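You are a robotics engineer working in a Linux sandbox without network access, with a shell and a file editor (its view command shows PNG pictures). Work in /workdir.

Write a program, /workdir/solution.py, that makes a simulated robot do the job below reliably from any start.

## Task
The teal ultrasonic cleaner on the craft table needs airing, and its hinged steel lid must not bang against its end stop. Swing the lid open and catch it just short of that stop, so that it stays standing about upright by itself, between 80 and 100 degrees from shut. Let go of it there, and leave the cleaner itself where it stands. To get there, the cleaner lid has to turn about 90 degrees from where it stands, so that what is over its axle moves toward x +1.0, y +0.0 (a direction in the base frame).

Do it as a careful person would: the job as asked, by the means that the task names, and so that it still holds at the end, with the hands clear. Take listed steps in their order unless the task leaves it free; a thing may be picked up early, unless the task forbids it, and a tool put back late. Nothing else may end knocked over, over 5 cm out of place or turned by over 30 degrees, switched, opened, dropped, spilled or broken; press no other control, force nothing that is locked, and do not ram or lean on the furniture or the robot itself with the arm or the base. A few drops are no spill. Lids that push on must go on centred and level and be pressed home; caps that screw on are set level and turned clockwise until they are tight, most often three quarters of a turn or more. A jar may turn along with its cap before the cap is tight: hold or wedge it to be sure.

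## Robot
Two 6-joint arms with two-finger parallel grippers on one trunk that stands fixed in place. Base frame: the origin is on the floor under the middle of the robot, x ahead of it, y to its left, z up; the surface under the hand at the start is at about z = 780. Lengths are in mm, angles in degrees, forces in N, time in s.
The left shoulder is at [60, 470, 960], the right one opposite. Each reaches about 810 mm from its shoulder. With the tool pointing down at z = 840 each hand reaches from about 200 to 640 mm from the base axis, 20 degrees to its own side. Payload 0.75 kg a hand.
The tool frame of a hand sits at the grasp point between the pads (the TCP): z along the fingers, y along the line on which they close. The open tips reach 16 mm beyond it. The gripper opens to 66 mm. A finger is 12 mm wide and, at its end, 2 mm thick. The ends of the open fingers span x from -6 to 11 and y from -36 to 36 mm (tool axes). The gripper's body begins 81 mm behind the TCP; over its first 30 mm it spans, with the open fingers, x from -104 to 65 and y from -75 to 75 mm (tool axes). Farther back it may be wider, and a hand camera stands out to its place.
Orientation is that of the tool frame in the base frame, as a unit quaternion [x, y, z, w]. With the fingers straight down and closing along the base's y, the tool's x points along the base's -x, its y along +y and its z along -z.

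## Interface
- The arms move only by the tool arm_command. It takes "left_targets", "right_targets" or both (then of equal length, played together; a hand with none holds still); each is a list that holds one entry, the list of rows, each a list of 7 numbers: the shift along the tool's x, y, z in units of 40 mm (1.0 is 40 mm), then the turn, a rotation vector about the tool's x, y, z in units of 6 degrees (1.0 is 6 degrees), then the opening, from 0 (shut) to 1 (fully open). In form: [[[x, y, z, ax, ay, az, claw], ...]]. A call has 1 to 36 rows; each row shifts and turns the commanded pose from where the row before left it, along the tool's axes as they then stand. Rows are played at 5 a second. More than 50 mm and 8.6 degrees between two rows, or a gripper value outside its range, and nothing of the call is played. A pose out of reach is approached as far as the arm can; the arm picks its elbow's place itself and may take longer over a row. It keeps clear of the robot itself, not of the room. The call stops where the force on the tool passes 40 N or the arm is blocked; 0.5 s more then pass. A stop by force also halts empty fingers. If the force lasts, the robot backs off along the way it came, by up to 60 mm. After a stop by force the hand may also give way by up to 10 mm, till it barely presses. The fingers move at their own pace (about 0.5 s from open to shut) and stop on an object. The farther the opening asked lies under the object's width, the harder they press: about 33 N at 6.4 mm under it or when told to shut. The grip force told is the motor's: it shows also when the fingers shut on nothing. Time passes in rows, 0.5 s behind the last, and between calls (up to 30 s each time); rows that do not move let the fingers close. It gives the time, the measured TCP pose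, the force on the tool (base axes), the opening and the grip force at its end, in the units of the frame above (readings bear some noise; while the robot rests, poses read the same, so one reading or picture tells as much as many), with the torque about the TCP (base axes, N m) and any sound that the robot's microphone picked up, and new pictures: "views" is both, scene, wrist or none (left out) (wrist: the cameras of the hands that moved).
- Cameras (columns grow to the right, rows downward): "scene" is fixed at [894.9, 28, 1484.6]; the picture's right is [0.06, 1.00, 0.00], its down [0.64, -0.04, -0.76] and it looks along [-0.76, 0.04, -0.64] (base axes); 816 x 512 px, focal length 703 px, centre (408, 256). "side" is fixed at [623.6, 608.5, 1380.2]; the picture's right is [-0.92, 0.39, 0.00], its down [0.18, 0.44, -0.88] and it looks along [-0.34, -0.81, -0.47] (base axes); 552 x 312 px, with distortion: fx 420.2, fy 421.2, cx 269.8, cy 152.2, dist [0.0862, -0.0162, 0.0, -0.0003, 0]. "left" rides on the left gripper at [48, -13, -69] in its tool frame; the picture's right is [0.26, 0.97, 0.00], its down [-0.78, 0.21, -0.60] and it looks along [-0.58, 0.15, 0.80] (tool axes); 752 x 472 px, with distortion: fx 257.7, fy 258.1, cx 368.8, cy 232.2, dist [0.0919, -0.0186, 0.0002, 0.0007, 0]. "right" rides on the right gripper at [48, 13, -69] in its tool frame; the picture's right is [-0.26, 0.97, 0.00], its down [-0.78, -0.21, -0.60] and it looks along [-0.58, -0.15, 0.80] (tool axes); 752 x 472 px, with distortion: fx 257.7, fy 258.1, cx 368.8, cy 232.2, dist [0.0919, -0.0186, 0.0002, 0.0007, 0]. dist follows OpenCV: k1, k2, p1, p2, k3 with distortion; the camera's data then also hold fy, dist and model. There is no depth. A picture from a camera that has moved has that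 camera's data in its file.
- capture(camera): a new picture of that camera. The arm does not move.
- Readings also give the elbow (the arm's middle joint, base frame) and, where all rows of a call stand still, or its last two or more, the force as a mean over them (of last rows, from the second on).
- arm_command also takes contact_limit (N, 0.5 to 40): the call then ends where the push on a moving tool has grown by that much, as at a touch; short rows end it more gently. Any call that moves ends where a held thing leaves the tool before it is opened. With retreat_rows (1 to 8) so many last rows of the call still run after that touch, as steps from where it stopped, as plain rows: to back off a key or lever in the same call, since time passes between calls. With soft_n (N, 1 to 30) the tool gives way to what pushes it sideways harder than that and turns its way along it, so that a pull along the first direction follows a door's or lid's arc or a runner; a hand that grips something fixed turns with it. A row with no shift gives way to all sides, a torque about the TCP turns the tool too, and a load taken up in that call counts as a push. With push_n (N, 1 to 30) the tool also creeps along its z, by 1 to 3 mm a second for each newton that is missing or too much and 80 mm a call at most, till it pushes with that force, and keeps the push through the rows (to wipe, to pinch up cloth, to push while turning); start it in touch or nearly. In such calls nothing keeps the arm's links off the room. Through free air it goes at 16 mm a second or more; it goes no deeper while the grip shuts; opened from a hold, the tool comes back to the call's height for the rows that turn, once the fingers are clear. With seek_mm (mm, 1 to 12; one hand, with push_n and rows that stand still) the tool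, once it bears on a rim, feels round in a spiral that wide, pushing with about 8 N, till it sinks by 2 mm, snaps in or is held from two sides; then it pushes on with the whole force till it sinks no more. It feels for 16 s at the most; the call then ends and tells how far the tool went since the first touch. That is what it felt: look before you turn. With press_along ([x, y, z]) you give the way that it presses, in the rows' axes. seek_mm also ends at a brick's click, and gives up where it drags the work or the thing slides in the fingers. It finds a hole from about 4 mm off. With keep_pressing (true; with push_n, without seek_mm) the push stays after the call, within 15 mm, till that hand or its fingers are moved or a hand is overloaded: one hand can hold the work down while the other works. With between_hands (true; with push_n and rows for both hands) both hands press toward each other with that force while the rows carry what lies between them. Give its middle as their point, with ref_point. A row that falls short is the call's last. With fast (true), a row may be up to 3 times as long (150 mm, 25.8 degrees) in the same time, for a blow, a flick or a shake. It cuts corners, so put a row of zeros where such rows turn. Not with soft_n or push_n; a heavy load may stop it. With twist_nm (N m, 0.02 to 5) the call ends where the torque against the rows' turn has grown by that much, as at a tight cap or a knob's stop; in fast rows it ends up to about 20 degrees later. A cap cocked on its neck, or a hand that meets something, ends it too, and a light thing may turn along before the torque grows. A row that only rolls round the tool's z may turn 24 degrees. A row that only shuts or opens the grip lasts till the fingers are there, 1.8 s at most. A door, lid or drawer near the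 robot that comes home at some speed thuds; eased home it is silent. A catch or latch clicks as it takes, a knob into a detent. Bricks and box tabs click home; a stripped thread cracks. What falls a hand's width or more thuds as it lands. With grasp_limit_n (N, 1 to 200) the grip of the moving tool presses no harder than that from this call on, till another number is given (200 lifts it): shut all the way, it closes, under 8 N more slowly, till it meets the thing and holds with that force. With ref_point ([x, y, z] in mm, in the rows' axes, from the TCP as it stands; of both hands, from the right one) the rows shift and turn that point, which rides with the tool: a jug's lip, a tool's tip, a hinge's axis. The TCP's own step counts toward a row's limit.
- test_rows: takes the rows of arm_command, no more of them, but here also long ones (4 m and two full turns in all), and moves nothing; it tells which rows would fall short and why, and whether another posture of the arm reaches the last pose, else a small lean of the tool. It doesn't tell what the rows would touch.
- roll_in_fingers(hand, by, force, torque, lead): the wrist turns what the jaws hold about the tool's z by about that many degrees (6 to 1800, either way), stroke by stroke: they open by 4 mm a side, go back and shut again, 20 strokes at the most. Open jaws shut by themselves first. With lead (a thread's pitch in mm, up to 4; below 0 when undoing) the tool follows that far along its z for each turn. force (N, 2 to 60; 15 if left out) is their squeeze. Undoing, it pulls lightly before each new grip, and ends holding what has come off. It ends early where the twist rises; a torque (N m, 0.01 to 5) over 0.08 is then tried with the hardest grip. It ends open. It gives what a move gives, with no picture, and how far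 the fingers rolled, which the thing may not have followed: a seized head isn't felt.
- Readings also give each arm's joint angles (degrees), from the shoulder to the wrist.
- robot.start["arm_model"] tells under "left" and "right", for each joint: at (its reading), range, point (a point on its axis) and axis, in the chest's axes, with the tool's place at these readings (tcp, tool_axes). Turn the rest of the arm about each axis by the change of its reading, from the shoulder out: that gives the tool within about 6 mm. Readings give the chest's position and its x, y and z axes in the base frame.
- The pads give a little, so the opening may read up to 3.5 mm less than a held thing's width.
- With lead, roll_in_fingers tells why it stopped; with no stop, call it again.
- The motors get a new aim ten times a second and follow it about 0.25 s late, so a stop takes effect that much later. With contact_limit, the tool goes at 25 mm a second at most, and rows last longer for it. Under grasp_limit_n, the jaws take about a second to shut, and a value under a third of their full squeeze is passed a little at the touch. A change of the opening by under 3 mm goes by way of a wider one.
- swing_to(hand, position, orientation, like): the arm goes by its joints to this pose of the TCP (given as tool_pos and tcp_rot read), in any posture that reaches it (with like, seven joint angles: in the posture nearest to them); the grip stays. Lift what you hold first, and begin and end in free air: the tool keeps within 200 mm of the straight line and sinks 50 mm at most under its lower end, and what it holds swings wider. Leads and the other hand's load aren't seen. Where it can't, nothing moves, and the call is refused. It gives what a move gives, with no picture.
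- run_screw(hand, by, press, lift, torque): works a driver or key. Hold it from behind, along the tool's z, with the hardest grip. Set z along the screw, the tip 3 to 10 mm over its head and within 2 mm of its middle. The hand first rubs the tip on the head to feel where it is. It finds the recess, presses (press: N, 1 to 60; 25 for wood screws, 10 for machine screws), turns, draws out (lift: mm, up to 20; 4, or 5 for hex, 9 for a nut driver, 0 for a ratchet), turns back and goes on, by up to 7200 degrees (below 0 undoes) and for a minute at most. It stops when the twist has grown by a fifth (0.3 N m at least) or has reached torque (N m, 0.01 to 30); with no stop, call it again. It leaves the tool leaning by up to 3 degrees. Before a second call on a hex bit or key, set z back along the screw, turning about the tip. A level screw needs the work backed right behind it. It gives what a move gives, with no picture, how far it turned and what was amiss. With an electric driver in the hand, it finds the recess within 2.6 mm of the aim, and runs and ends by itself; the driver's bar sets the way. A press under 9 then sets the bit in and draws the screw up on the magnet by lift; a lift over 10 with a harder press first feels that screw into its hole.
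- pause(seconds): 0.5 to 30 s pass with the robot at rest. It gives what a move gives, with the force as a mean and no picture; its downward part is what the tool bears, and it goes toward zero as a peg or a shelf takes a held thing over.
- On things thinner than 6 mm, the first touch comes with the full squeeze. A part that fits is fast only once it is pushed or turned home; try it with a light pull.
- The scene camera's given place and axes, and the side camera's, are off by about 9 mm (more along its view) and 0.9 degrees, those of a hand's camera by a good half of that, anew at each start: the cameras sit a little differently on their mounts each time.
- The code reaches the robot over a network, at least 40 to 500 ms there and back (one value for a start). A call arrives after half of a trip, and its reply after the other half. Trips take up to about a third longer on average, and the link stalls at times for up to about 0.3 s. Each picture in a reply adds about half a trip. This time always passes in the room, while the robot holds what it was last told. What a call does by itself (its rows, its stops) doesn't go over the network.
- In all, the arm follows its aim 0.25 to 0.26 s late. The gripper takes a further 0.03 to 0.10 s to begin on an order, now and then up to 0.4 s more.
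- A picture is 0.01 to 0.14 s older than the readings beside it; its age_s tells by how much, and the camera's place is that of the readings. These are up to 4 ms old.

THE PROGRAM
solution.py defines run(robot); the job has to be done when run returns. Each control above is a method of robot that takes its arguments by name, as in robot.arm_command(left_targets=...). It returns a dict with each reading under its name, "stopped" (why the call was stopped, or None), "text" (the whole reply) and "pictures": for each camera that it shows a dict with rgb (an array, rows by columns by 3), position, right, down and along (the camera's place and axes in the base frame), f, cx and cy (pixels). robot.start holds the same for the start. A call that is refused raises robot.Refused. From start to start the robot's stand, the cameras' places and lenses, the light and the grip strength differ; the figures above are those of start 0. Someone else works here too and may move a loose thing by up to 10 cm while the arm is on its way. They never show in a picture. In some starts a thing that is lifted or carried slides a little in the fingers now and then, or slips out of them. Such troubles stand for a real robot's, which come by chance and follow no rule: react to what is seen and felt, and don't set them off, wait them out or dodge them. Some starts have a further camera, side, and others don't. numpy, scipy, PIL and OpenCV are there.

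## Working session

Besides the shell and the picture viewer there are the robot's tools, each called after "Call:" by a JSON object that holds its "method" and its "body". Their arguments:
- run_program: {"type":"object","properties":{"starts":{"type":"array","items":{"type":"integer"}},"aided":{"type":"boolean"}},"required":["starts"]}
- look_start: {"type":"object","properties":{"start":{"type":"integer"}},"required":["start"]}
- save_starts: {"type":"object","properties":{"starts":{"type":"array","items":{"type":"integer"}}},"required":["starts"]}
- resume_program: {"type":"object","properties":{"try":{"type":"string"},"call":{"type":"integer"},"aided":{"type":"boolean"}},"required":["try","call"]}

Start 0 reads:
time: 0.0
left_tool_pos: [298.5, 191.8, 1129.9]
left_tcp_rot: [0.0, 1.0, 0.004, -0.003]
left_contact_force: [-0.5, 0.1, 0.4]
left_torque: [0.03, 0.01, -0.01]
left_grip_width: 66.0
left_finger_force: 0.0
left_joint angles: [49.4, 3.5, 0.0, 72.3, 0.0, 104.9, 49.4]
left_elbow: [111.7, 409.8, 1255.8]
right_tool_pos: [282.3, -65.5, 1086.5]
right_tcp_rot: [0.0, 1.0, -0.005, -0.003]
right_contact_force: [1.2, 1.1, 0.9]
right_torque: [-0.01, 0.0, -0.01]
right_grip_width: 66.1
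right_finger_force: 0.1
right_joint angles: [61.2, 23.3, 0.0, 52.4, 0.0, 105.0, 61.2]
right_elbow: [141.4, -319.2, 1209.7]
chest position: [-0.1, 0.2, 959.9]
chest axes: [[1.0, -0.0002, 0.0], [0.0002, 1.0, 0.0], [0.0, 0.0, 1.0]]
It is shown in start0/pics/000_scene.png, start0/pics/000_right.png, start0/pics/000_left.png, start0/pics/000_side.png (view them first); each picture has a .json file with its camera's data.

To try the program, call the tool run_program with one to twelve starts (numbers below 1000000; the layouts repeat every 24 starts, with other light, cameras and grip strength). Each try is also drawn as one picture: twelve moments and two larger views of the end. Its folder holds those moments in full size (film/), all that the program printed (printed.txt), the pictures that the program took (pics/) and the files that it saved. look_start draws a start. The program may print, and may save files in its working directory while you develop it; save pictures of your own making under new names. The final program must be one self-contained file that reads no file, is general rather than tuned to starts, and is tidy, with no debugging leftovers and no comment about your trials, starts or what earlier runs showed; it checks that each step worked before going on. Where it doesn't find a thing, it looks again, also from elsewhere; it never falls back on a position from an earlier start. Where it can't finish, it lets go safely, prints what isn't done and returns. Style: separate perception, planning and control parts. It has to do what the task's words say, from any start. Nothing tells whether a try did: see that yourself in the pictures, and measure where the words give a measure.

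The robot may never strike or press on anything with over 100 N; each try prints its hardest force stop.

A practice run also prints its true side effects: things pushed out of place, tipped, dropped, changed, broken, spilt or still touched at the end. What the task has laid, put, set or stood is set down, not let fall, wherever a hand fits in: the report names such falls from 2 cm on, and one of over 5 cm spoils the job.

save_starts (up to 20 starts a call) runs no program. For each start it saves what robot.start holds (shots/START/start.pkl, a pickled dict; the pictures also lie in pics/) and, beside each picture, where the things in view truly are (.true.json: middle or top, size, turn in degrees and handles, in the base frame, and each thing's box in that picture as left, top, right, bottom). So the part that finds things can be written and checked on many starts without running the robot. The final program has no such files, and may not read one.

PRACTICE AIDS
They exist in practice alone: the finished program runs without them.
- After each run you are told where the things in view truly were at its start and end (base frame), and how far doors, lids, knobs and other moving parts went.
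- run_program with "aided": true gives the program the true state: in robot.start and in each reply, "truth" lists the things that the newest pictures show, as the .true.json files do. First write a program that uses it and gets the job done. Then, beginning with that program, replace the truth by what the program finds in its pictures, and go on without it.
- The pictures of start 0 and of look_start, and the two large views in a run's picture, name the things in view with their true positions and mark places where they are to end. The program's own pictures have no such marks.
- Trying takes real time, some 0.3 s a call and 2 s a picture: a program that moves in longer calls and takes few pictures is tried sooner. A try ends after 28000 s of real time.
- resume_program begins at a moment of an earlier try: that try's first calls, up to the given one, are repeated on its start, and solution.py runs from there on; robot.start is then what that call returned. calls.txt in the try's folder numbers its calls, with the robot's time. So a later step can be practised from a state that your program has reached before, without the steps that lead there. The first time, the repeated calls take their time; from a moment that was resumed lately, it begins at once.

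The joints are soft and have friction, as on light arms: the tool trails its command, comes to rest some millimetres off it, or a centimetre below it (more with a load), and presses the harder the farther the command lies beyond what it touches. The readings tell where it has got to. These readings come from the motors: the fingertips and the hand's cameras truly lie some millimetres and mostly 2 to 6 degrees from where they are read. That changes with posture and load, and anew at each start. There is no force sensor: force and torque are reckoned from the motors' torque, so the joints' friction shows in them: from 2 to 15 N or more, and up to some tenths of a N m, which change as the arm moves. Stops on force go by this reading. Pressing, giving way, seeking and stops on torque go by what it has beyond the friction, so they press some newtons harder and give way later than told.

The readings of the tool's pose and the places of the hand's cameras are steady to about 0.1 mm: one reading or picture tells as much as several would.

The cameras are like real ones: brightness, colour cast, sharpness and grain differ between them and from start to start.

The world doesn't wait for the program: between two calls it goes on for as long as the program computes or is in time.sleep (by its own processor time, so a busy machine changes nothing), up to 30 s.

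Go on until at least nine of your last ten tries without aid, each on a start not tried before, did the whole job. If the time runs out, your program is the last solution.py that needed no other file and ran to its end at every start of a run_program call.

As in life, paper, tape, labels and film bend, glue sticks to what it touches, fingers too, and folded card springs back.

```bash
cd /workdir; ls -laR . | head -50; cat start0/pics/*.json
```

```text
.:
total 16
drwxr-xr-x  4 agent agent 4096 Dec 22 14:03 .
drwxr-xr-x 22 root  root  4096 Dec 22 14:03 ..
drwxr-xr-x  2 agent agent 4096 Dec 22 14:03 pics
drwxr-xr-x  3 agent agent 4096 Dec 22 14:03 start0

./pics:
total 8
drwxr-xr-x 2 agent agent 4096 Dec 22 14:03 .
drwxr-xr-x 4 agent agent 4096 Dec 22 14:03 ..

./start0:
total 12
drwxr-xr-x 3 agent agent 4096 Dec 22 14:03 .
drwxr-xr-x 4 agent agent 4096 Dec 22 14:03 ..
drwxr-xr-x 2 agent agent 4096 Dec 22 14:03 pics

./start0/pics:
total 1928
drwxr-xr-x 2 agent agent   4096 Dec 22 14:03 .
drwxr-xr-x 3 agent agent   4096 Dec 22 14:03 ..
-rw-r--r-- 1 agent agent    272 Jan  1  1970 000_left.json
-rw-r--r-- 1 agent agent 478449 Jan  1  1970 000_left.png
-rw-r--r-- 1 agent agent    274 Jan  1  1970 000_right.json
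-rw-r--r-- 1 agent agent 520702 Jan  1  1970 000_right.png
-rw-r--r-- 1 agent agent    194 Jan  1  1970 000_scene.json
-rw-r--r-- 1 agent agent 696749 Jan  1  1970 000_scene.png
-rw-r--r-- 1 agent agent    270 Jan  1  1970 000_side.json
-rw-r--r-- 1 agent agent 245283 Jan  1  1970 000_side.png
{"position": [251.0, 178.4, 1199.2], "right": [-0.255, 0.9669, 0.0112], "down": [0.7795, 0.1988, 0.594], "along": [0.5721, 0.1602, -0.8044], "f": 257.7, "cx": 368.8, "cy": 232.2, "fy": 258.1, "dist": [0.0919, -0.0186, 0.0002, 0.0007, 0], "model": "radial", "age_s": 0.019}{"position": [235.2, -51.7, 1155.6], "right": [0.2567, 0.9664, -0.01], "down": [0.7788, -0.2007, 0.5944], "along": [0.5725, -0.1603, -0.8041], "f": 257.7, "cx": 368.8, "cy": 232.2, "fy": 258.1, "dist": [0.0919, -0.0186, 0.0002, 0.0007, 0], "model": "radial", "age_s": 0.034}{"position": [894.9, 28.0, 1484.6], "right": [0.0564, 0.9984, 0.0], "down": [0.6433, -0.0363, -0.7648], "along": [-0.7636, 0.0431, -0.6443], "f": 703.4, "cx": 408.0, "cy": 256.0, "age_s": 0.062}{"position": [623.6, 608.5, 1380.2], "right": [-0.9225, 0.386, 0.0], "down": [0.182, 0.4351, -0.8818], "along": [-0.3404, -0.8135, -0.4716], "f": 420.2, "cx": 269.8, "cy": 152.2, "fy": 421.2, "dist": [0.0862, -0.0162, 0.0, -0.0003, 0], "model": "radial", "age_s": 0.102}
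```

View /workdir/start0/pics/000_scene.png

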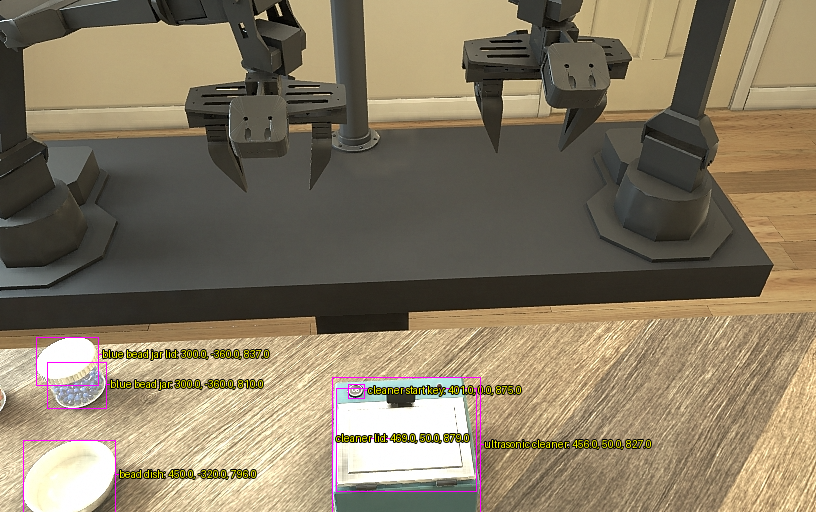

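View /workdir/start0/pics/000_right.png

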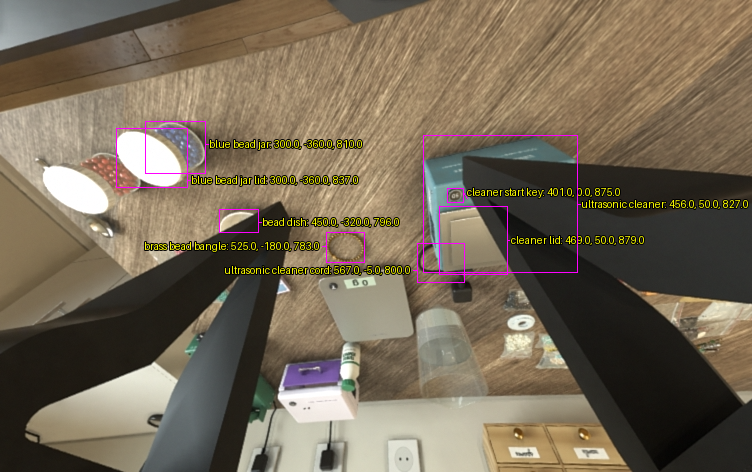

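View /workdir/start0/pics/000_left.png

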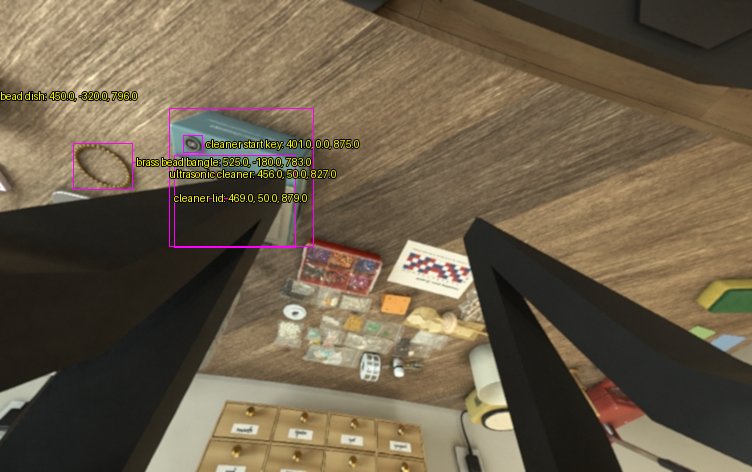

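View /workdir/start0/pics/000_side.png

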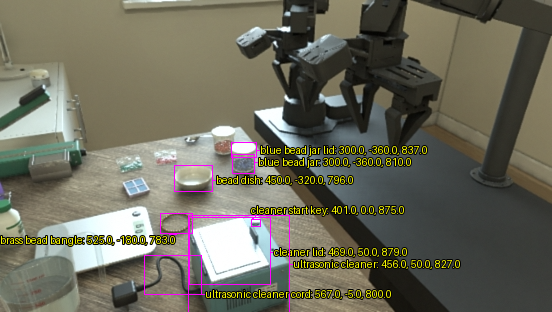

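Call:
{"method": "save_starts", "body": {"starts": [0,1,2,3,4,5,6,7,8,9,10,11,12,13,14,15,16,17,18,19]}}

```text
shots/0: start.pkl, pics/000_scene.true.json, pics/000_right.true.json, pics/000_left.true.json, pics/000_side.true.json
shots/1: start.pkl, pics/000_scene.true.json, pics/000_right.true.json, pics/000_left.true.json, pics/000_side.true.json
shots/2: start.pkl, pics/000_scene.true.json, pics/000_right.true.json, pics/000_left.true.json, pics/000_side.true.json
shots/3: start.pkl, pics/000_scene.true.json, pics/000_right.true.json, pics/000_left.true.json, pics/000_side.true.json
shots/4: start.pkl, pics/000_scene.true.json, pics/000_right.true.json, pics/000_left.true.json, pics/000_side.true.json
shots/5: start.pkl, pics/000_scene.true.json, pics/000_right.true.json, pics/000_left.true.json, pics/000_side.true.json
shots/6: start.pkl, pics/000_scene.true.json, pics/000_right.true.json, pics/000_left.true.json, pics/000_side.true.json
shots/7: start.pkl, pics/000_scene.true.json, pics/000_right.true.json, pics/000_left.true.json, pics/000_side.true.json
shots/8: start.pkl, pics/000_scene.true.json, pics/000_right.true.json, pics/000_left.true.json, pics/000_side.true.json
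shots/9: start.pkl, pics/000_scene.true.json, pics/000_right.true.json, pics/000_left.true.json, pics/000_side.true.json
shots/10: start.pkl, pics/000_scene.true.json, pics/000_right.true.json, pics/000_left.true.json, pics/000_side.true.json
shots/11: start.pkl, pics/000_scene.true.json, pics/000_right.true.json, pics/000_left.true.json, pics/000_side.true.json
shots/12: start.pkl, pics/000_scene.true.json, pics/000_right.true.json, pics/000_left.true.json, pics/000_side.true.json
shots/13: start.pkl, pics/000_scene.true.json, pics/000_right.true.json, pics/000_left.true.json, pics/000_side.true.json
shots/14: start.pkl, pics/000_scene.true.json, pics/000_right.true.json, pics/000_left.true.json, pics/000_side.true.json
shots/15: start.pkl, pics/000_scene.true.json, pics/000_right.true.json, pics/000_left.true.json, pics/000_side.true.json
shots/16: start.pkl, pics/000_scene.true.json, pics/000_right.true.json, pics/000_left.true.json, pics/000_side.true.json
shots/17: start.pkl, pics/000_scene.true.json, pics/000_right.true.json, pics/000_left.true.json, pics/000_side.true.json
shots/18: start.pkl, pics/000_scene.true.json, pics/000_right.true.json, pics/000_left.true.json, pics/000_side.true.json
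shots/19: start.pkl, pics/000_scene.true.json, pics/000_right.true.json, pics/000_left.true.json, pics/000_side.true.json
```

Call:
{"method": "save_starts", "body": {"starts": [20,21,22,23,24,25,26,27,28,29,30,31,32,33,34,35,36,37,38,39]}}

```text
shots/20: start.pkl, pics/000_scene.true.json, pics/000_right.true.json, pics/000_left.true.json, pics/000_side.true.json
shots/21: start.pkl, pics/000_scene.true.json, pics/000_right.true.json, pics/000_left.true.json, pics/000_side.true.json
shots/22: start.pkl, pics/000_scene.true.json, pics/000_right.true.json, pics/000_left.true.json, pics/000_side.true.json
shots/23: start.pkl, pics/000_scene.true.json, pics/000_right.true.json, pics/000_left.true.json, pics/000_side.true.json
shots/24: start.pkl, pics/000_scene.true.json, pics/000_right.true.json, pics/000_left.true.json, pics/000_side.true.json
shots/25: start.pkl, pics/000_scene.true.json, pics/000_right.true.json, pics/000_left.true.json, pics/000_side.true.json
shots/26: start.pkl, pics/000_scene.true.json, pics/000_right.true.json, pics/000_left.true.json, pics/000_side.true.json
shots/27: start.pkl, pics/000_scene.true.json, pics/000_right.true.json, pics/000_left.true.json, pics/000_side.true.json
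shots/28: start.pkl, pics/000_scene.true.json, pics/000_right.true.json, pics/000_left.true.json, pics/000_side.true.json
shots/29: start.pkl, pics/000_scene.true.json, pics/000_right.true.json, pics/000_left.true.json, pics/000_side.true.json
shots/30: start.pkl, pics/000_scene.true.json, pics/000_right.true.json, pics/000_left.true.json, pics/000_side.true.json
shots/31: start.pkl, pics/000_scene.true.json, pics/000_right.true.json, pics/000_left.true.json, pics/000_side.true.json
shots/32: start.pkl, pics/000_scene.true.json, pics/000_right.true.json, pics/000_left.true.json, pics/000_side.true.json
shots/33: start.pkl, pics/000_scene.true.json, pics/000_right.true.json, pics/000_left.true.json, pics/000_side.true.json
shots/34: start.pkl, pics/000_scene.true.json, pics/000_right.true.json, pics/000_left.true.json, pics/000_side.true.json
shots/35: start.pkl, pics/000_scene.true.json, pics/000_right.true.json, pics/000_left.true.json, pics/000_side.true.json
shots/36: start.pkl, pics/000_scene.true.json, pics/000_right.true.json, pics/000_left.true.json, pics/000_side.true.json
shots/37: start.pkl, pics/000_scene.true.json, pics/000_right.true.json, pics/000_left.true.json, pics/000_side.true.json
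shots/38: start.pkl, pics/000_scene.true.json, pics/000_right.true.json, pics/000_left.true.json, pics/000_side.true.json
shots/39: start.pkl, pics/000_scene.true.json, pics/000_right.true.json, pics/000_left.true.json, pics/000_side.true.json
```

```bash
cd /workdir; ls shots/1 shots/1/pics; cat shots/0/pics/000_scene.true.json; echo; cat shots/1/pics/000_scene.true.json; echo; python3 -c "
import pickle
d=pickle.load(open('shots/0/start.pkl','rb'))
for k,v in d.items():
    if k=='pictures':
        for c,p in v.items(): print(c,{a:(b if a!='rgb' else b.shape) for a,b in p.items()})
    else: print(k,':',v)
"; nproc; free -g; python3 -V; python3 -c "import cv2,scipy,numpy;print(cv2.__version__,scipy.__version__,numpy.__version__)"; pip list 2>/dev/null
```

```text
shots/1:
pics
start.pkl

shots/1/pics:
000_left.json
000_left.png
000_left.true.json
000_right.json
000_right.png
000_right.true.json
000_scene.json
000_scene.png
000_scene.true.json
000_side.json
000_side.png
000_side.true.json
{"time_s": 0.0, "things": [{"name": "cleaner lid", "centre": [469.0, 50.0, 879.0], "handles": [[423.0, 50.0, 893.0]], "moves": "turns", "axis": [0.0, 1.0, 0.0], "pivot": [525.0, 50.0, 879.0], "now": -0.0, "shut_open": [0.0, 105.0], "box": [336, 388, 476, 491]}, {"name": "cleaner start key", "centre": [401.0, 0.0, 875.0], "handles": [[401.0, 0.0, 877.0]], "moves": "slides", "axis": [0.0, 0.0, -1.0], "now": -0.0, "shut_open": [0.0, 2.0], "box": [348, 384, 364, 398]}, {"name": "ultrasonic cleaner", "centre": [456.0, 50.0, 827.0], "size": [148.0, 141.0, 95.0], "yaw": -90.0, "tilt": 0, "foot_top_z": [780.0, 875.0], "box": [332, 377, 480, 512]}, {"name": "blue bead jar lid", "centre": [300.0, -360.0, 837.0], "size": [68.0, 68.0, 12.0], "yaw": -90.0, "tilt": 0, "foot_top_z": [831.0, 843.0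], "box": [36, 337, 98, 385]}, {"name": "brass bead bangle", "centre": [525.0, -180.0, 783.0], "size": [72.0, 72.0, 6.0], "yaw": -90.0, "tilt": 0, "foot_top_z": [780.0, 786.0]}, {"name": "blue bead jar", "centre": [300.0, -360.0, 810.0], "size": [62.0, 62.0, 60.0], "yaw": -90.0, "tilt": 0, "foot_top_z": [780.0, 840.0], "box": [47, 362, 106, 408]}, {"name": "ultrasonic cleaner cord", "centre": [567.0, -5.0, 800.0], "corners": [[621.0, 19.0, 813.0], [527.0, 50.0, 800.0], [548.0, -37.0, 792.0], [574.0, -50.0, 808.0]], "top_z": 814.0}, {"name": "bead dish", "centre": [450.0, -320.0, 796.0], "size": [96.0, 94.0, 33.0], "yaw": -90.0, "tilt": 0, "foot_top_z": [780.0, 813.0], "box": [23, 440, 115, 512]}]}
{"time_s": 0.0, "things": [{"name": "cleaner lid", "centre": [469.0, 0.0, 879.0], "handles": [[423.0, 0.0, 893.0]], "moves": "turns", "axis": [0.0, 1.0, 0.0], "pivot": [525.0, 0.0, 879.0], "now": -0.0, "shut_open": [0.0, 105.0], "box": [325, 376, 476, 495]}, {"name": "cleaner start key", "centre": [401.0, -50.0, 875.0], "handles": [[401.0, -50.0, 877.0]], "moves": "slides", "axis": [0.0, 0.0, -1.0], "now": -0.0, "shut_open": [0.0, 2.0], "box": [370, 360, 386, 375]}, {"name": "ultrasonic cleaner", "centre": [456.0, 0.0, 827.0], "size": [148.0, 141.0, 95.0], "yaw": -90.0, "tilt": 0, "foot_top_z": [780.0, 875.0], "box": [321, 354, 485, 512]}, {"name": "ultrasonic cleaner cord", "centre": [567.0, -55.0, 800.0], "corners": [[621.0, -31.0, 813.0], [527.0, 0.0, 800.0], [548.0, -87.0, 792.0], [574.0, -100.0, 808.0]], "top_z": 814.0, "box": [290, 503, 391, 512]}, {"name": "blue bead jar lid", "centre": [300.0, -410.0, 837.0], "size": [68.0, 68.0, 12.0], "yaw": -90.0, "tilt": 0, "foot_top_z": [831.0, 843.0], "box": [128, 234, 181, 277]}, {"name": "brass bead bangle", "centre": [525.0, -230.0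, 783.0], "size": [72.0, 72.0, 6.0], "yaw": -90.0, "tilt": 0, "foot_top_z": [780.0, 786.0], "box": [177, 428, 237, 486]}, {"name": "blue bead jar", "centre": [300.0, -410.0, 810.0], "size": [62.0, 62.0, 60.0], "yaw": -90.0, "tilt": 0, "foot_top_z": [780.0, 840.0], "box": [139, 256, 187, 297]}, {"name": "bead dish", "centre": [450.0, -370.0, 796.0], "size": [96.0, 94.0, 33.0], "yaw": -90.0, "tilt": 0, "foot_top_z": [780.0, 813.0], "box": [90, 331, 168, 400]}]}
stopped : None
text : time: 0.0
left_tool_pos: [298.5, 191.8, 1129.9]
left_tcp_rot: [0.0, 1.0, 0.004, -0.003]
left_contact_force: [-0.5, 0.1, 0.4]
left_torque: [0.03, 0.01, -0.01]
left_grip_width: 66.0
left_finger_force: 0.0
left_joint angles: [49.4, 3.5, 0.0, 72.3, 0.0, 104.9, 49.4]
left_elbow: [111.7, 409.8, 1255.8]
right_tool_pos: [282.3, -65.5, 1086.5]
right_tcp_rot: [0.0, 1.0, -0.005, -0.003]
right_contact_force: [1.2, 1.1, 0.9]
right_torque: [-0.01, 0.0, -0.01]
right_grip_width: 66.1
right_finger_force: 0.1
right_joint angles: [61.2, 23.3, 0.0, 52.4, 0.0, 105.0, 61.2]
right_elbow: [141.4, -319.2, 1209.7]
chest position: [-0.1, 0.2, 959.9]
chest axes: [[1.0, -0.0002, 0.0], [0.0002, 1.0, 0.0], [0.0, 0.0, 1.0]]
time : 0.0
left_tool_pos : [298.5, 191.8, 1129.9]
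left_tcp_rot : [0.0, 1.0, 0.004, -0.003]
left_contact_force : [-0.5, 0.1, 0.4]
left_torque : [0.03, 0.01, -0.01]
left_grip_width : 66.0
left_finger_force : 0.0
left_joint angles : [49.4, 3.5, 0.0, 72.3, 0.0, 104.9, 49.4]
left_elbow : [111.7, 409.8, 1255.8]
right_tool_pos : [282.3, -65.5, 1086.5]
right_tcp_rot : [0.0, 1.0, -0.005, -0.003]
right_contact_force : [1.2, 1.1, 0.9]
right_torque : [-0.01, 0.0, -0.01]
right_grip_width : 66.1
right_finger_force : 0.1
right_joint angles : [61.2, 23.3, 0.0, 52.4, 0.0, 105.0, 61.2]
right_elbow : [141.4, -319.2, 1209.7]
chest position : [-0.1, 0.2, 959.9]
chest axes : [[1.0, -0.0002, 0.0], [0.0002, 1.0, 0.0], [0.0, 0.0, 1.0]]
scene {'position': array([ 894.9,   28. , 1484.6]), 'right': array([0.0564, 0.9984, 0.    ]), 'down': array([ 0.6433, -0.0363, -0.7648]), 'along': array([-0.7636,  0.0431, -0.6443]), 'f': 703.4, 'cx': 408.0, 'cy': 256.0, 'age_s': 0.062, 'rgb': (512, 816, 3)}
right {'position': array([ 235.2,  -51.7, 1155.6]), 'right': array([ 0.2567,  0.9664, -0.01  ]), 'down': array([ 0.7788, -0.2007,  0.5944]), 'along': array([ 0.5725, -0.1603, -0.8041]), 'f': 257.7, 'cx': 368.8, 'cy': 232.2, 'fy': 258.1, 'dist': array([ 0.0919, -0.0186,  0.0002,  0.0007,  0.    ]), 'model': 'radial', 'age_s': 0.034, 'rgb': (472, 752, 3)}
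left {'position': array([ 251. ,  178.4, 1199.2]), 'right': array([-0.255 ,  0.9669,  0.0112]), 'down': array([0.7795, 0.1988, 0.594 ]), 'along': array([ 0.5721,  0.1602, -0.8044]), 'f': 257.7, 'cx': 368.8, 'cy': 232.2, 'fy': 258.1, 'dist': array([ 0.0919, -0.0186,  0.0002,  0.0007,  0.    ]), 'model': 'radial', 'age_s': 0.019, 'rgb': (472, 752, 3)}
side {'position': array([ 623.6,  608.5, 1380.2]), 'right': array([-0.9225,  0.386 ,  0.    ]), 'down': array([ 0.182 ,  0.4351, -0.8818]), 'along': array([-0.3404, -0.8135, -0.4716]), 'f': 420.2, 'cx': 269.8, 'cy': 152.2, 'fy': 421.2, 'dist': array([ 0.0862, -0.0162,  0.    , -0.0003,  0.    ]), 'model': 'radial', 'age_s': 0.102, 'rgb': (312, 552, 3)}
arm_model : {'left': {'at': [49.41, 3.48, 0.0, 72.27, -0.01, 104.86, 49.35], 'range': [[-175.0, 175.0], [-104.0, 70.0], [0.0, 0.0], [2.0, 178.0], [-175.0, 175.0], [-105.0, 126.0], [-175.0, 175.0]], 'point': [[60.0, 470.0, -48.0], [60.0, 470.0, 0.0], [60.0, 470.0, 0.0], [110.5, 411.0, 295.8], [236.7, 263.8, 345.1], [299.7, 190.2, 369.7], [299.0, 191.1, 264.9]], 'axis': [[0.0, 0.0, -1.0], [0.7593, 0.6507, 0.0], [0.0, 0.0, 0.0], [0.7593, 0.6507, 0.0], [-0.6307, 0.736, -0.2461], [0.7593, 0.6508, 0.0002], [0.0068, -0.0083, 0.9999]], 'slides': [False, False, False, False, False, False, False], 'tcp': [298.5, 191.9, 169.9], 'tool_axes': [[-1.0, 0.0, 0.006], [0.0001, 1.0, 0.0083], [-0.006, 0.0083, -0.9999]]}, 'right': {'at': [61.21, 23.27, 0.0, 52.43, 0.02, 105.01, 61.16], 'range': [[-175.0, 175.0], [-104.0, 70.0], [0.0, 0.0], [2.0, 178.0], [-175.0, 175.0], [-105.0, 126.0], [-175.0, 175.0]], 'point': [[60.0, -470.0, -48.1], [60.0, -470.0, 0.0], [60.0, -470.0, 0.0], [143.4, -318.2, 252.1], [236.7, -148.4, 301.5], [283.4, -63.4, 326.2], [282.8, -64.5, 221.5]], 'axis': [[0.0, 0.0, 1.0], [-0.8764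, 0.4816, 0.0], [0.0, 0.0, 0.0], [-0.8764, 0.4816, 0.0], [0.4666, 0.8492, 0.2471], [-0.8764, 0.4815, 0.0004], [-0.0062, -0.0106, -0.9999]], 'slides': [False, False, False, False, False, False, False], 'tcp': [282.2, -65.5, 126.5], 'tool_axes': [[-1.0, -0.0002, 0.0054], [-0.0003, 0.9999, -0.0106], [-0.0054, -0.0106, -0.9999]]}}
2
               total        used        free      shared  buff/cache   available
Mem:               3           0           3           0           0           3
Swap:              0           0           0
Python 3.13.15
4.12.0 1.16.1 2.3.5
```

```bash
cd /workdir; python3 -c "
import pickle,json,glob,numpy as np
for s in range(40):
    d=pickle.load(open(f'shots/{s}/start.pkl','rb'))
    th={}
    for c in ['scene','left','right','side']:
        try:
            for t in json.load(open(f'shots/{s}/pics/000_{c}.true.json'))['things']: th[t['name']]=t
        except FileNotFoundError: pass
    l=th['cleaner lid'];c=th['ultrasonic cleaner']
    print(s,l['handles'],l['pivot'],l['axis'],l['now'],l['shut_open'],c['size'],c['yaw'],c['foot_top_z'],'key',th.get('cleaner start key',{}).get('centre'),d['left_tool_pos'],d['right_tool_pos'],d['pictures']['scene']['position'],list(d['pictures']))
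"
python3 -c "
from PIL import Image
for cam,sc in (('scene',.5),('side',.7),('left',.54),('right',.54)):
    ims=[Image.open(f'/workdir/shots/{s}/pics/000_{cam}.png') for s in range(24)]
    w,h=int(ims[0].width*sc),int(ims[0].height*sc)
    M=Image.new('RGB',(w*4,h*6))
    for i,im in enumerate(ims): M.paste(im.resize((w,h)),(i%4*w,i//4*h))
    M.save(f'/workdir/pics/m_{cam}.png')
"
```

```text
0 [[423.0, 50.0, 893.0]] [525.0, 50.0, 879.0] [0.0, 1.0, 0.0] -0.0 [0.0, 105.0] [148.0, 141.0, 95.0] -90.0 [780.0, 875.0] key [401.0, 0.0, 875.0] [298.5, 191.8, 1129.9] [282.3, -65.5, 1086.5] [ 894.9   28.  1484.6] ['scene', 'right', 'left', 'side']
1 [[423.0, 0.0, 893.0]] [525.0, 0.0, 879.0] [0.0, 1.0, 0.0] -0.0 [0.0, 105.0] [148.0, 141.0, 95.0] -90.0 [780.0, 875.0] key [401.0, -50.0, 875.0] [273.4, 97.7, 1086.7] [277.0, -87.2, 1085.7] [ 783.3  111.8 1589.5] ['scene', 'right', 'left', 'side']
2 [[423.0, -50.0, 893.0]] [525.0, -50.0, 879.0] [0.0, 1.0, 0.0] -0.0 [0.0, 105.0] [148.0, 141.0, 95.0] -90.0 [780.0, 875.0] key [401.0, -100.0, 875.0] [276.6, 87.9, 1119.2] [295.6, -195.7, 1116.6] [ 905.7  112.4 1441.4] ['scene', 'right', 'left', 'side']
3 [[423.0, 50.0, 893.0]] [525.0, 50.0, 879.0] [0.0, 1.0, 0.0] -0.0 [0.0, 105.0] [148.0, 141.0, 95.0] -90.0 [780.0, 875.0] key [401.0, 0.0, 875.0] [263.4, 121.7, 1087.3] [268.3, -109.2, 1087.1] [ 672.5 -492.2 1427.1] ['scene', 'right', 'left', 'side']
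4 [[423.0, 0.0, 893.0]] [525.0, 0.0, 879.0] [0.0, 1.0, 0.0] -0.0 [0.0, 105.0] [148.0, 141.0, 95.0] -90.0 [780.0, 875.0] key [401.0, -50.0, 875.0] [273.7, 97.9, 1087.0] [275.5, -90.2, 1086.7] [ 953.4   22.3 1402.9] ['scene', 'right', 'left', 'side']
5 [[423.0, -50.0, 893.0]] [525.0, -50.0, 879.0] [0.0, 1.0, 0.0] -0.0 [0.0, 105.0] [148.0, 141.0, 95.0] -90.0 [780.0, 875.0] key [401.0, -100.0, 875.0] [271.1, 102.8, 1086.9] [309.8, -172.8, 1087.8] [ 866.6  108.  1494.2] ['scene', 'right', 'left', 'side']
6 [[423.0, 0.0, 893.0]] [525.0, 0.0, 879.0] [0.0, 1.0, 0.0] -0.0 [0.0, 105.0] [148.0, 141.0, 95.0] -90.0 [780.0, 875.0] key [401.0, -50.0, 875.0] [268.7, 110.4, 1087.4] [262.1, -124.6, 1087.8] [ 691.  -335.  1568.3] ['scene', 'right', 'left', 'side']
7 [[423.0, -50.0, 893.0]] [525.0, -50.0, 879.0] [0.0, 1.0, 0.0] -0.0 [0.0, 105.0] [148.0, 141.0, 95.0] -90.0 [780.0, 875.0] key [401.0, -100.0, 875.0] [272.1, 100.8, 1087.4] [301.0, -186.1, 1087.7] [ 743.9 -341.7 1543.8] ['scene', 'right', 'left', 'side']
8 [[423.0, 0.0, 893.0]] [525.0, 0.0, 879.0] [0.0, 1.0, 0.0] -0.0 [0.0, 105.0] [148.0, 141.0, 95.0] -90.0 [780.0, 875.0] key [401.0, -50.0, 875.0] [264.6, 118.7, 1087.1] [265.0, -118.7, 1087.2] [ 849.    29.7 1539.5] ['scene', 'right', 'left', 'side']
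9 [[423.0, -50.0, 893.0]] [525.0, -50.0, 879.0] [0.0, 1.0, 0.0] -0.0 [0.0, 105.0] [148.0, 141.0, 95.0] -90.0 [780.0, 875.0] key [401.0, -100.0, 875.0] [277.7, 85.0, 1086.3] [262.3, -124.2, 1087.0] [ 873.1   47.6 1512.5] ['scene', 'right', 'left', 'side']
10 [[423.0, 0.0, 893.0]] [525.0, 0.0, 879.0] [0.0, 1.0, 0.0] -0.0 [0.0, 105.0] [148.0, 141.0, 95.0] -90.0 [780.0, 875.0] key [401.0, -50.0, 875.0] [260.4, 128.3, 1108.8] [272.2, -99.0, 1087.1] [ 902.     3.1 1480. ] ['scene', 'right', 'left', 'side']
11 [[423.0, -50.0, 893.0]] [525.0, -50.0, 879.0] [0.0, 1.0, 0.0] -0.0 [0.0, 105.0] [148.0, 141.0, 95.0] -90.0 [780.0, 875.0] key [401.0, -100.0, 875.0] [273.6, 96.9, 1110.1] [347.6, -232.3, 1087.5] [ 773.1 -370.4 1514.9] ['scene', 'right', 'left', 'side']
12 [[423.0, 0.0, 893.0]] [525.0, 0.0, 879.0] [0.0, 1.0, 0.0] -0.0 [0.0, 105.0] [148.0, 141.0, 95.0] -90.0 [780.0, 875.0] key [401.0, -50.0, 875.0] [267.9, 112.5, 1087.1] [264.0, -120.1, 1087.4] [ 751.6  356.8 1488.5] ['scene', 'right', 'left', 'side']
13 [[423.0, -50.0, 893.0]] [525.0, -50.0, 879.0] [0.0, 1.0, 0.0] -0.0 [0.0, 105.0] [148.0, 141.0, 95.0] -90.0 [780.0, 875.0] key [401.0, -100.0, 875.0] [273.5, 97.8, 1086.7] [264.0, -119.4, 1087.5] [ 746.9  179.  1596.5] ['scene', 'right', 'left', 'side']
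14 [[423.0, 0.0, 893.0]] [525.0, 0.0, 879.0] [0.0, 1.0, 0.0] -0.0 [0.0, 105.0] [148.0, 141.0, 95.0] -90.0 [780.0, 875.0] key [401.0, -50.0, 875.0] [265.0, 118.6, 1119.3] [274.7, -91.5, 1086.3] [ 853.9  149.  1517.8] ['scene', 'right', 'left', 'side']
15 [[423.0, -50.0, 893.0]] [525.0, -50.0, 879.0] [0.0, 1.0, 0.0] -0.0 [0.0, 105.0] [148.0, 141.0, 95.0] -90.0 [780.0, 875.0] key [401.0, -100.0, 875.0] [278.9, 81.0, 1085.8] [300.2, -188.1, 1087.9] [ 911.5  -27.1 1466.5] ['scene', 'right', 'left', 'side']
16 [[423.0, 0.0, 893.0]] [525.0, 0.0, 879.0] [0.0, 1.0, 0.0] -0.0 [0.0, 105.0] [148.0, 141.0, 95.0] -90.0 [780.0, 875.0] key [401.0, -50.0, 875.0] [313.6, 165.4, 1111.8] [266.4, -115.7, 1087.2] [ 894.9  -34.3 1486.7] ['scene', 'right', 'left', 'side']
17 [[423.0, -50.0, 893.0]] [525.0, -50.0, 879.0] [0.0, 1.0, 0.0] -0.0 [0.0, 105.0] [148.0, 141.0, 95.0] -90.0 [780.0, 875.0] key [401.0, -100.0, 875.0] [271.1, 104.0, 1086.5] [305.9, -178.7, 1087.3] [ 720.3  191.5 1595.3] ['scene', 'right', 'left', 'side']
18 [[423.0, 0.0, 893.0]] [525.0, 0.0, 879.0] [0.0, 1.0, 0.0] -0.0 [0.0, 105.0] [148.0, 141.0, 95.0] -90.0 [780.0, 875.0] key [401.0, -50.0, 875.0] [277.5, 87.0, 1086.9] [312.6, -166.5, 1087.7] [ 678.2 -343.8 1589.2] ['scene', 'right', 'left', 'side']
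19 [[423.0, -50.0, 893.0]] [525.0, -50.0, 879.0] [0.0, 1.0, 0.0] -0.0 [0.0, 105.0] [148.0, 141.0, 95.0] -90.0 [780.0, 875.0] key [401.0, -100.0, 875.0] [273.2, 97.7, 1086.1] [299.3, -190.1, 1128.8] [ 733.5 -315.3 1569.5] ['scene', 'right', 'left', 'side']
20 [[423.0, 0.0, 893.0]] [525.0, 0.0, 879.0] [0.0, 1.0, 0.0] -0.0 [0.0, 105.0] [148.0, 141.0, 95.0] -90.0 [780.0, 875.0] key [401.0, -50.0, 875.0] [263.5, 122.1, 1086.6] [271.7, -102.0, 1086.3] [ 893.4  119.7 1476.5] ['scene', 'right', 'left', 'side']
21 [[423.0, -50.0, 893.0]] [525.0, -50.0, 879.0] [0.0, 1.0, 0.0] -0.0 [0.0, 105.0] [148.0, 141.0, 95.0] -90.0 [780.0, 875.0] key [401.0, -100.0, 875.0] [276.9, 87.0, 1087.0] [297.6, -191.3, 1088.2] [ 848.7   98.2 1515.8] ['scene', 'right', 'left', 'side']
22 [[423.0, -50.0, 893.0]] [525.0, -50.0, 879.0] [0.0, 1.0, 0.0] -0.0 [0.0, 105.0] [148.0, 141.0, 95.0] -90.0 [780.0, 875.0] key [401.0, -100.0, 875.0] [275.7, 90.2, 1086.4] [310.7, -170.4, 1087.6] [ 895.5 -322.9 1380.8] ['scene', 'right', 'left', 'side']
23 [[423.0, -50.0, 893.0]] [525.0, -50.0, 879.0] [0.0, 1.0, 0.0] -0.0 [0.0, 105.0] [148.0, 141.0, 95.0] -90.0 [780.0, 875.0] key [401.0, -100.0, 875.0] [279.3, 79.5, 1086.2] [263.2, -122.6, 1088.1] [ 916.8 -199.5 1420.9] ['scene', 'right', 'left', 'side']
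24 [[423.0, 50.0, 893.0]] [525.0, 50.0, 879.0] [0.0, 1.0, 0.0] -0.0 [0.0, 105.0] [148.0, 141.0, 95.0] -90.0 [780.0, 875.0] key [401.0, 0.0, 875.0] [263.9, 121.7, 1086.6] [278.1, -81.8, 1086.9] [ 822.5  -99.3 1555.4] ['scene', 'right', 'left', 'side']
25 [[423.0, 0.0, 893.0]] [525.0, 0.0, 879.0] [0.0, 1.0, 0.0] -0.0 [0.0, 105.0] [148.0, 141.0, 95.0] -90.0 [780.0, 875.0] key [401.0, -50.0, 875.0] [268.9, 108.8, 1086.8] [262.6, -123.2, 1086.3] [ 778.4 -305.4 1512.4] ['scene', 'right', 'left', 'side']
26 [[423.0, -50.0, 893.0]] [525.0, -50.0, 879.0] [0.0, 1.0, 0.0] -0.0 [0.0, 105.0] [148.0, 141.0, 95.0] -90.0 [780.0, 875.0] key [401.0, -100.0, 875.0] [282.2, 68.3, 1086.2] [308.8, -174.0, 1110.0] [ 947.2  -34.1 1413.9] ['scene', 'right', 'left', 'side']
27 [[423.0, 50.0, 893.0]] [525.0, 50.0, 879.0] [0.0, 1.0, 0.0] -0.0 [0.0, 105.0] [148.0, 141.0, 95.0] -90.0 [780.0, 875.0] key [401.0, 0.0, 875.0] [346.5, 235.2, 1088.1] [269.4, -107.1, 1087.2] [ 710.4  362.7 1567.8] ['scene', 'right', 'left', 'side']
28 [[423.0, 0.0, 893.0]] [525.0, 0.0, 879.0] [0.0, 1.0, 0.0] -0.0 [0.0, 105.0] [148.0, 141.0, 95.0] -90.0 [780.0, 875.0] key [401.0, -50.0, 875.0] [272.4, 101.1, 1086.7] [270.0, -105.4, 1086.9] [ 836.2  -42.3 1551.8] ['scene', 'right', 'left', 'side']
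29 [[423.0, -50.0, 893.0]] [525.0, -50.0, 879.0] [0.0, 1.0, 0.0] -0.0 [0.0, 105.0] [148.0, 141.0, 95.0] -90.0 [780.0, 875.0] key [401.0, -100.0, 875.0] [277.9, 82.6, 1086.3] [296.6, -193.8, 1120.6] [ 791.6 -182.  1577. ] ['scene', 'right', 'left', 'side']
30 [[423.0, 0.0, 893.0]] [525.0, 0.0, 879.0] [0.0, 1.0, 0.0] -0.0 [0.0, 105.0] [148.0, 141.0, 95.0] -90.0 [780.0, 875.0] key [401.0, -50.0, 875.0] [267.6, 113.1, 1130.0] [270.7, -104.3, 1122.2] [ 884.6 -170.5 1468. ] ['scene', 'right', 'left', 'side']
31 [[423.0, -50.0, 893.0]] [525.0, -50.0, 879.0] [0.0, 1.0, 0.0] -0.0 [0.0, 105.0] [148.0, 141.0, 95.0] -90.0 [780.0, 875.0] key [401.0, -100.0, 875.0] [276.6, 87.8, 1087.0] [303.8, -181.5, 1087.8] [ 797.4 -320.6 1512. ] ['scene', 'right', 'left', 'side']
32 [[423.0, 0.0, 893.0]] [525.0, 0.0, 879.0] [0.0, 1.0, 0.0] -0.0 [0.0, 105.0] [148.0, 141.0, 95.0] -90.0 [780.0, 875.0] key [401.0, -50.0, 875.0] [261.2, 125.7, 1087.0] [269.3, -108.3, 1086.8] [ 886.5  194.8 1458.1] ['scene', 'right', 'left', 'side']
33 [[423.0, -50.0, 893.0]] [525.0, -50.0, 879.0] [0.0, 1.0, 0.0] -0.0 [0.0, 105.0] [148.0, 141.0, 95.0] -90.0 [780.0, 875.0] key [401.0, -100.0, 875.0] [275.8, 91.0, 1107.1] [260.2, -129.3, 1119.9] [ 847.7  -85.5 1539.9] ['scene', 'right', 'left', 'side']
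34 [[423.0, 0.0, 893.0]] [525.0, 0.0, 879.0] [0.0, 1.0, 0.0] -0.0 [0.0, 105.0] [148.0, 141.0, 95.0] -90.0 [780.0, 875.0] key [401.0, -50.0, 875.0] [267.7, 112.4, 1086.4] [263.6, -120.7, 1087.3] [ 956.3   36.1 1395.9] ['scene', 'right', 'left', 'side']
35 [[423.0, -50.0, 893.0]] [525.0, -50.0, 879.0] [0.0, 1.0, 0.0] -0.0 [0.0, 105.0] [148.0, 141.0, 95.0] -90.0 [780.0, 875.0] key [401.0, -100.0, 875.0] [279.3, 78.0, 1086.5] [265.1, -116.4, 1087.7] [ 916.1  148.9 1430.6] ['scene', 'right', 'left', 'side']
36 [[423.0, 0.0, 893.0]] [525.0, 0.0, 879.0] [0.0, 1.0, 0.0] -0.0 [0.0, 105.0] [148.0, 141.0, 95.0] -90.0 [780.0, 875.0] key [401.0, -50.0, 875.0] [269.5, 109.0, 1086.8] [269.5, -107.4, 1087.6] [ 853.    93.6 1526. ] ['scene', 'right', 'left', 'side']
37 [[423.0, -50.0, 893.0]] [525.0, -50.0, 879.0] [0.0, 1.0, 0.0] -0.0 [0.0, 105.0] [148.0, 141.0, 95.0] -90.0 [780.0, 875.0] key [401.0, -100.0, 875.0] [277.4, 86.1, 1086.1] [302.5, -184.0, 1087.8] [ 697.5 -425.4 1525.5] ['scene', 'right', 'left', 'side']
38 [[423.0, 0.0, 893.0]] [525.0, 0.0, 879.0] [0.0, 1.0, 0.0] -0.0 [0.0, 105.0] [148.0, 141.0, 95.0] -90.0 [780.0, 875.0] key [401.0, -50.0, 875.0] [312.7, 166.7, 1087.7] [310.4, -170.4, 1087.6] [ 930.3    5.  1440.5] ['scene', 'right', 'left', 'side']
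39 [[423.0, -50.0, 893.0]] [525.0, -50.0, 879.0] [0.0, 1.0, 0.0] -0.0 [0.0, 105.0] [148.0, 141.0, 95.0] -90.0 [780.0, 875.0] key [401.0, -100.0, 875.0] [277.7, 84.1, 1086.4] [266.5, -115.4, 1087.0] [ 866.6 -174.4 1497.4] ['scene', 'right', 'left', 'side']
```

View /workdir/pics/m_scene.png

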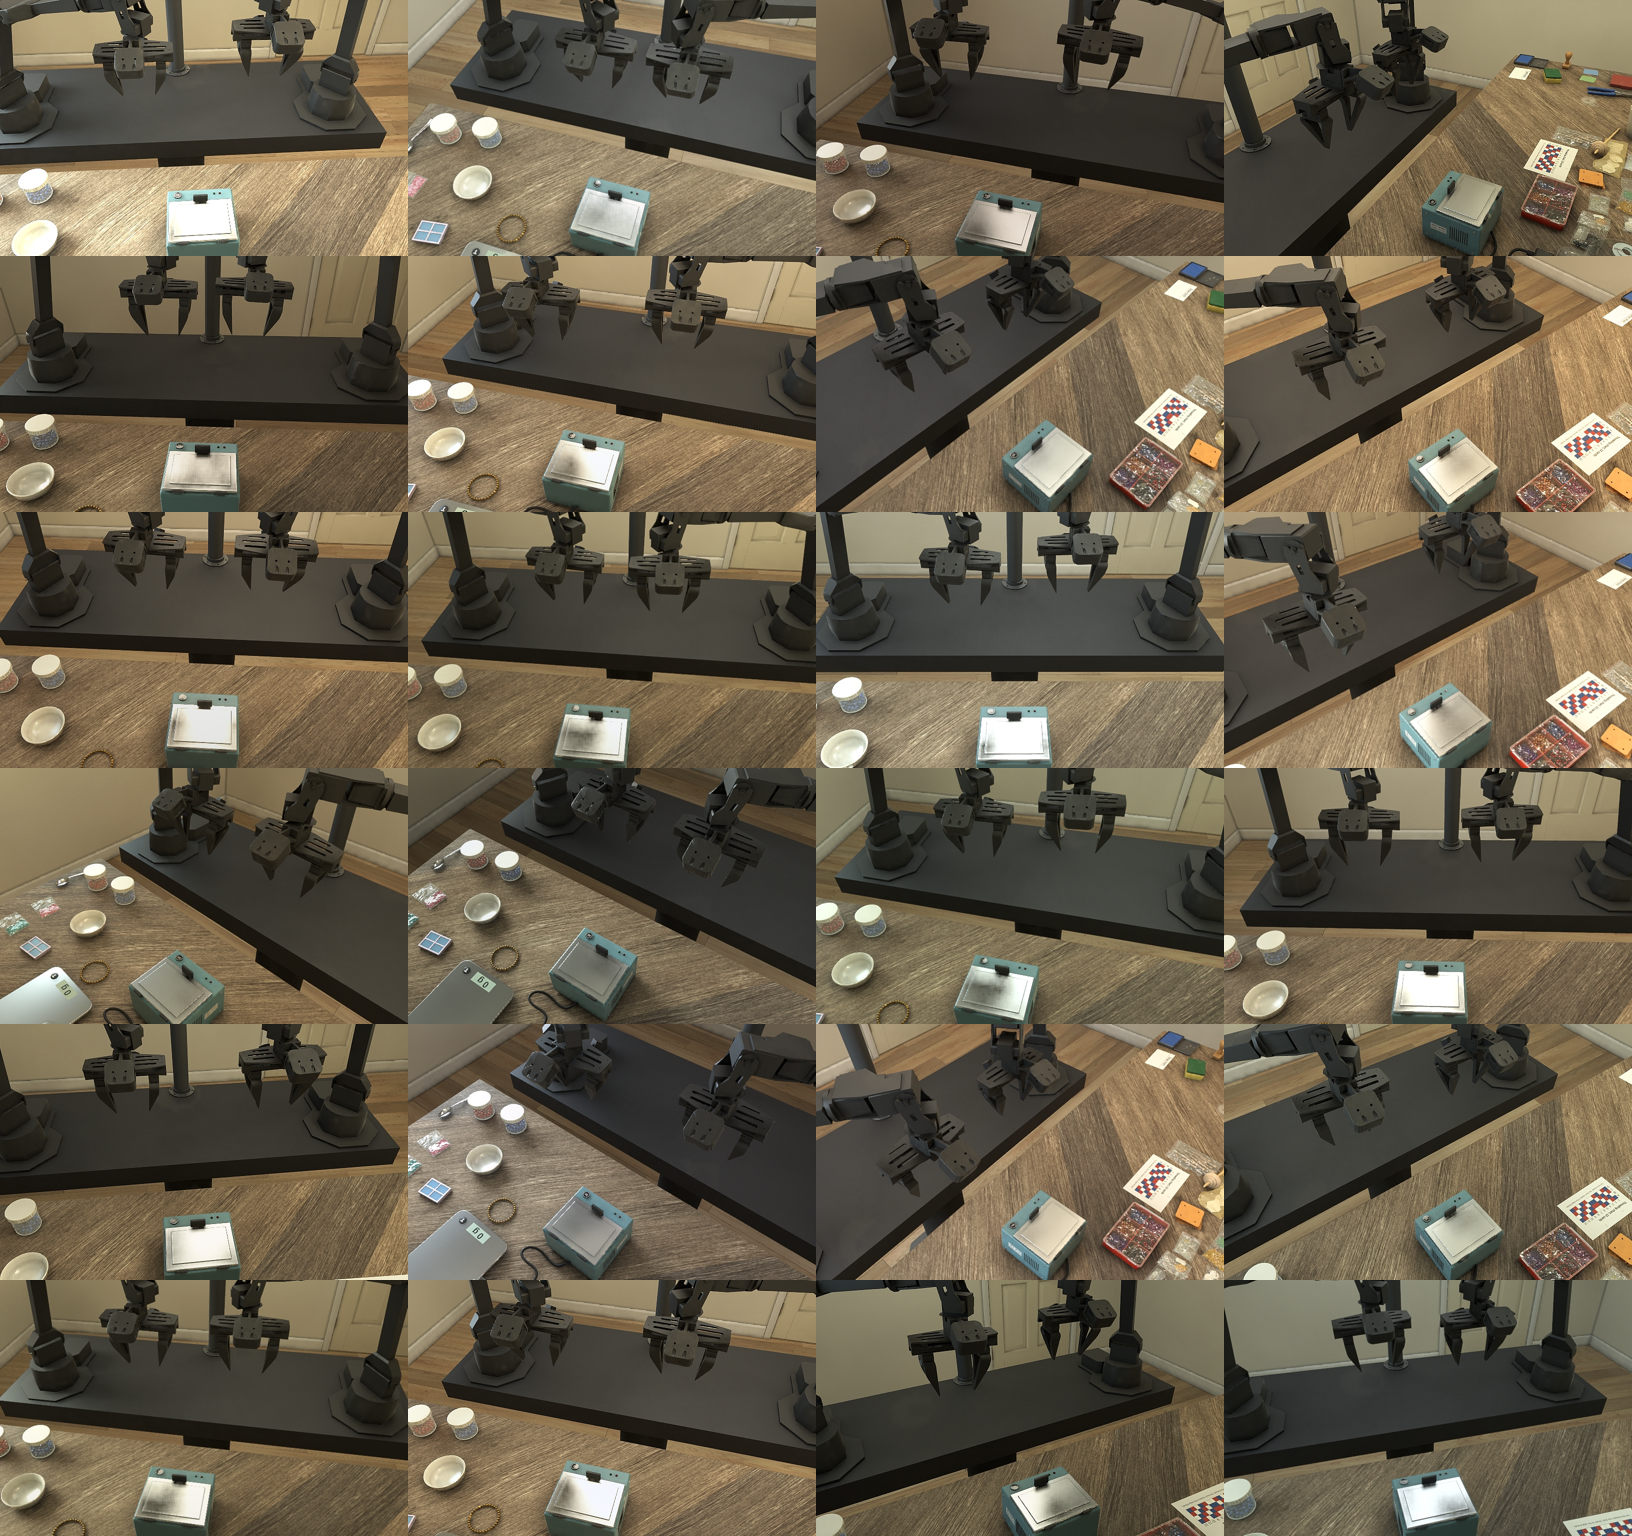

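```bash
cd /workdir; python3 -c "
from PIL import Image
import json
M=Image.new('RGB',(1600,1200))
for i,s in enumerate([3,7,13,17,11,1]):
    im=Image.open(f'shots/{s}/pics/000_scene.png')
    b=[t for t in json.load(open(f'shots/{s}/pics/000_scene.true.json'))['things'] if t['name']=='ultrasonic cleaner'][0]['box']
    cx,cy=(b[0]+b[2])//2,(b[1]+b[3])//2
    M.paste(im.crop((cx-100,cy-110,cx+100,cy+110)).resize((533,586),Image.LANCZOS),(i%3*533,i//3*600))
M.save('pics/z.png')
"
```

```text
(no output)
```

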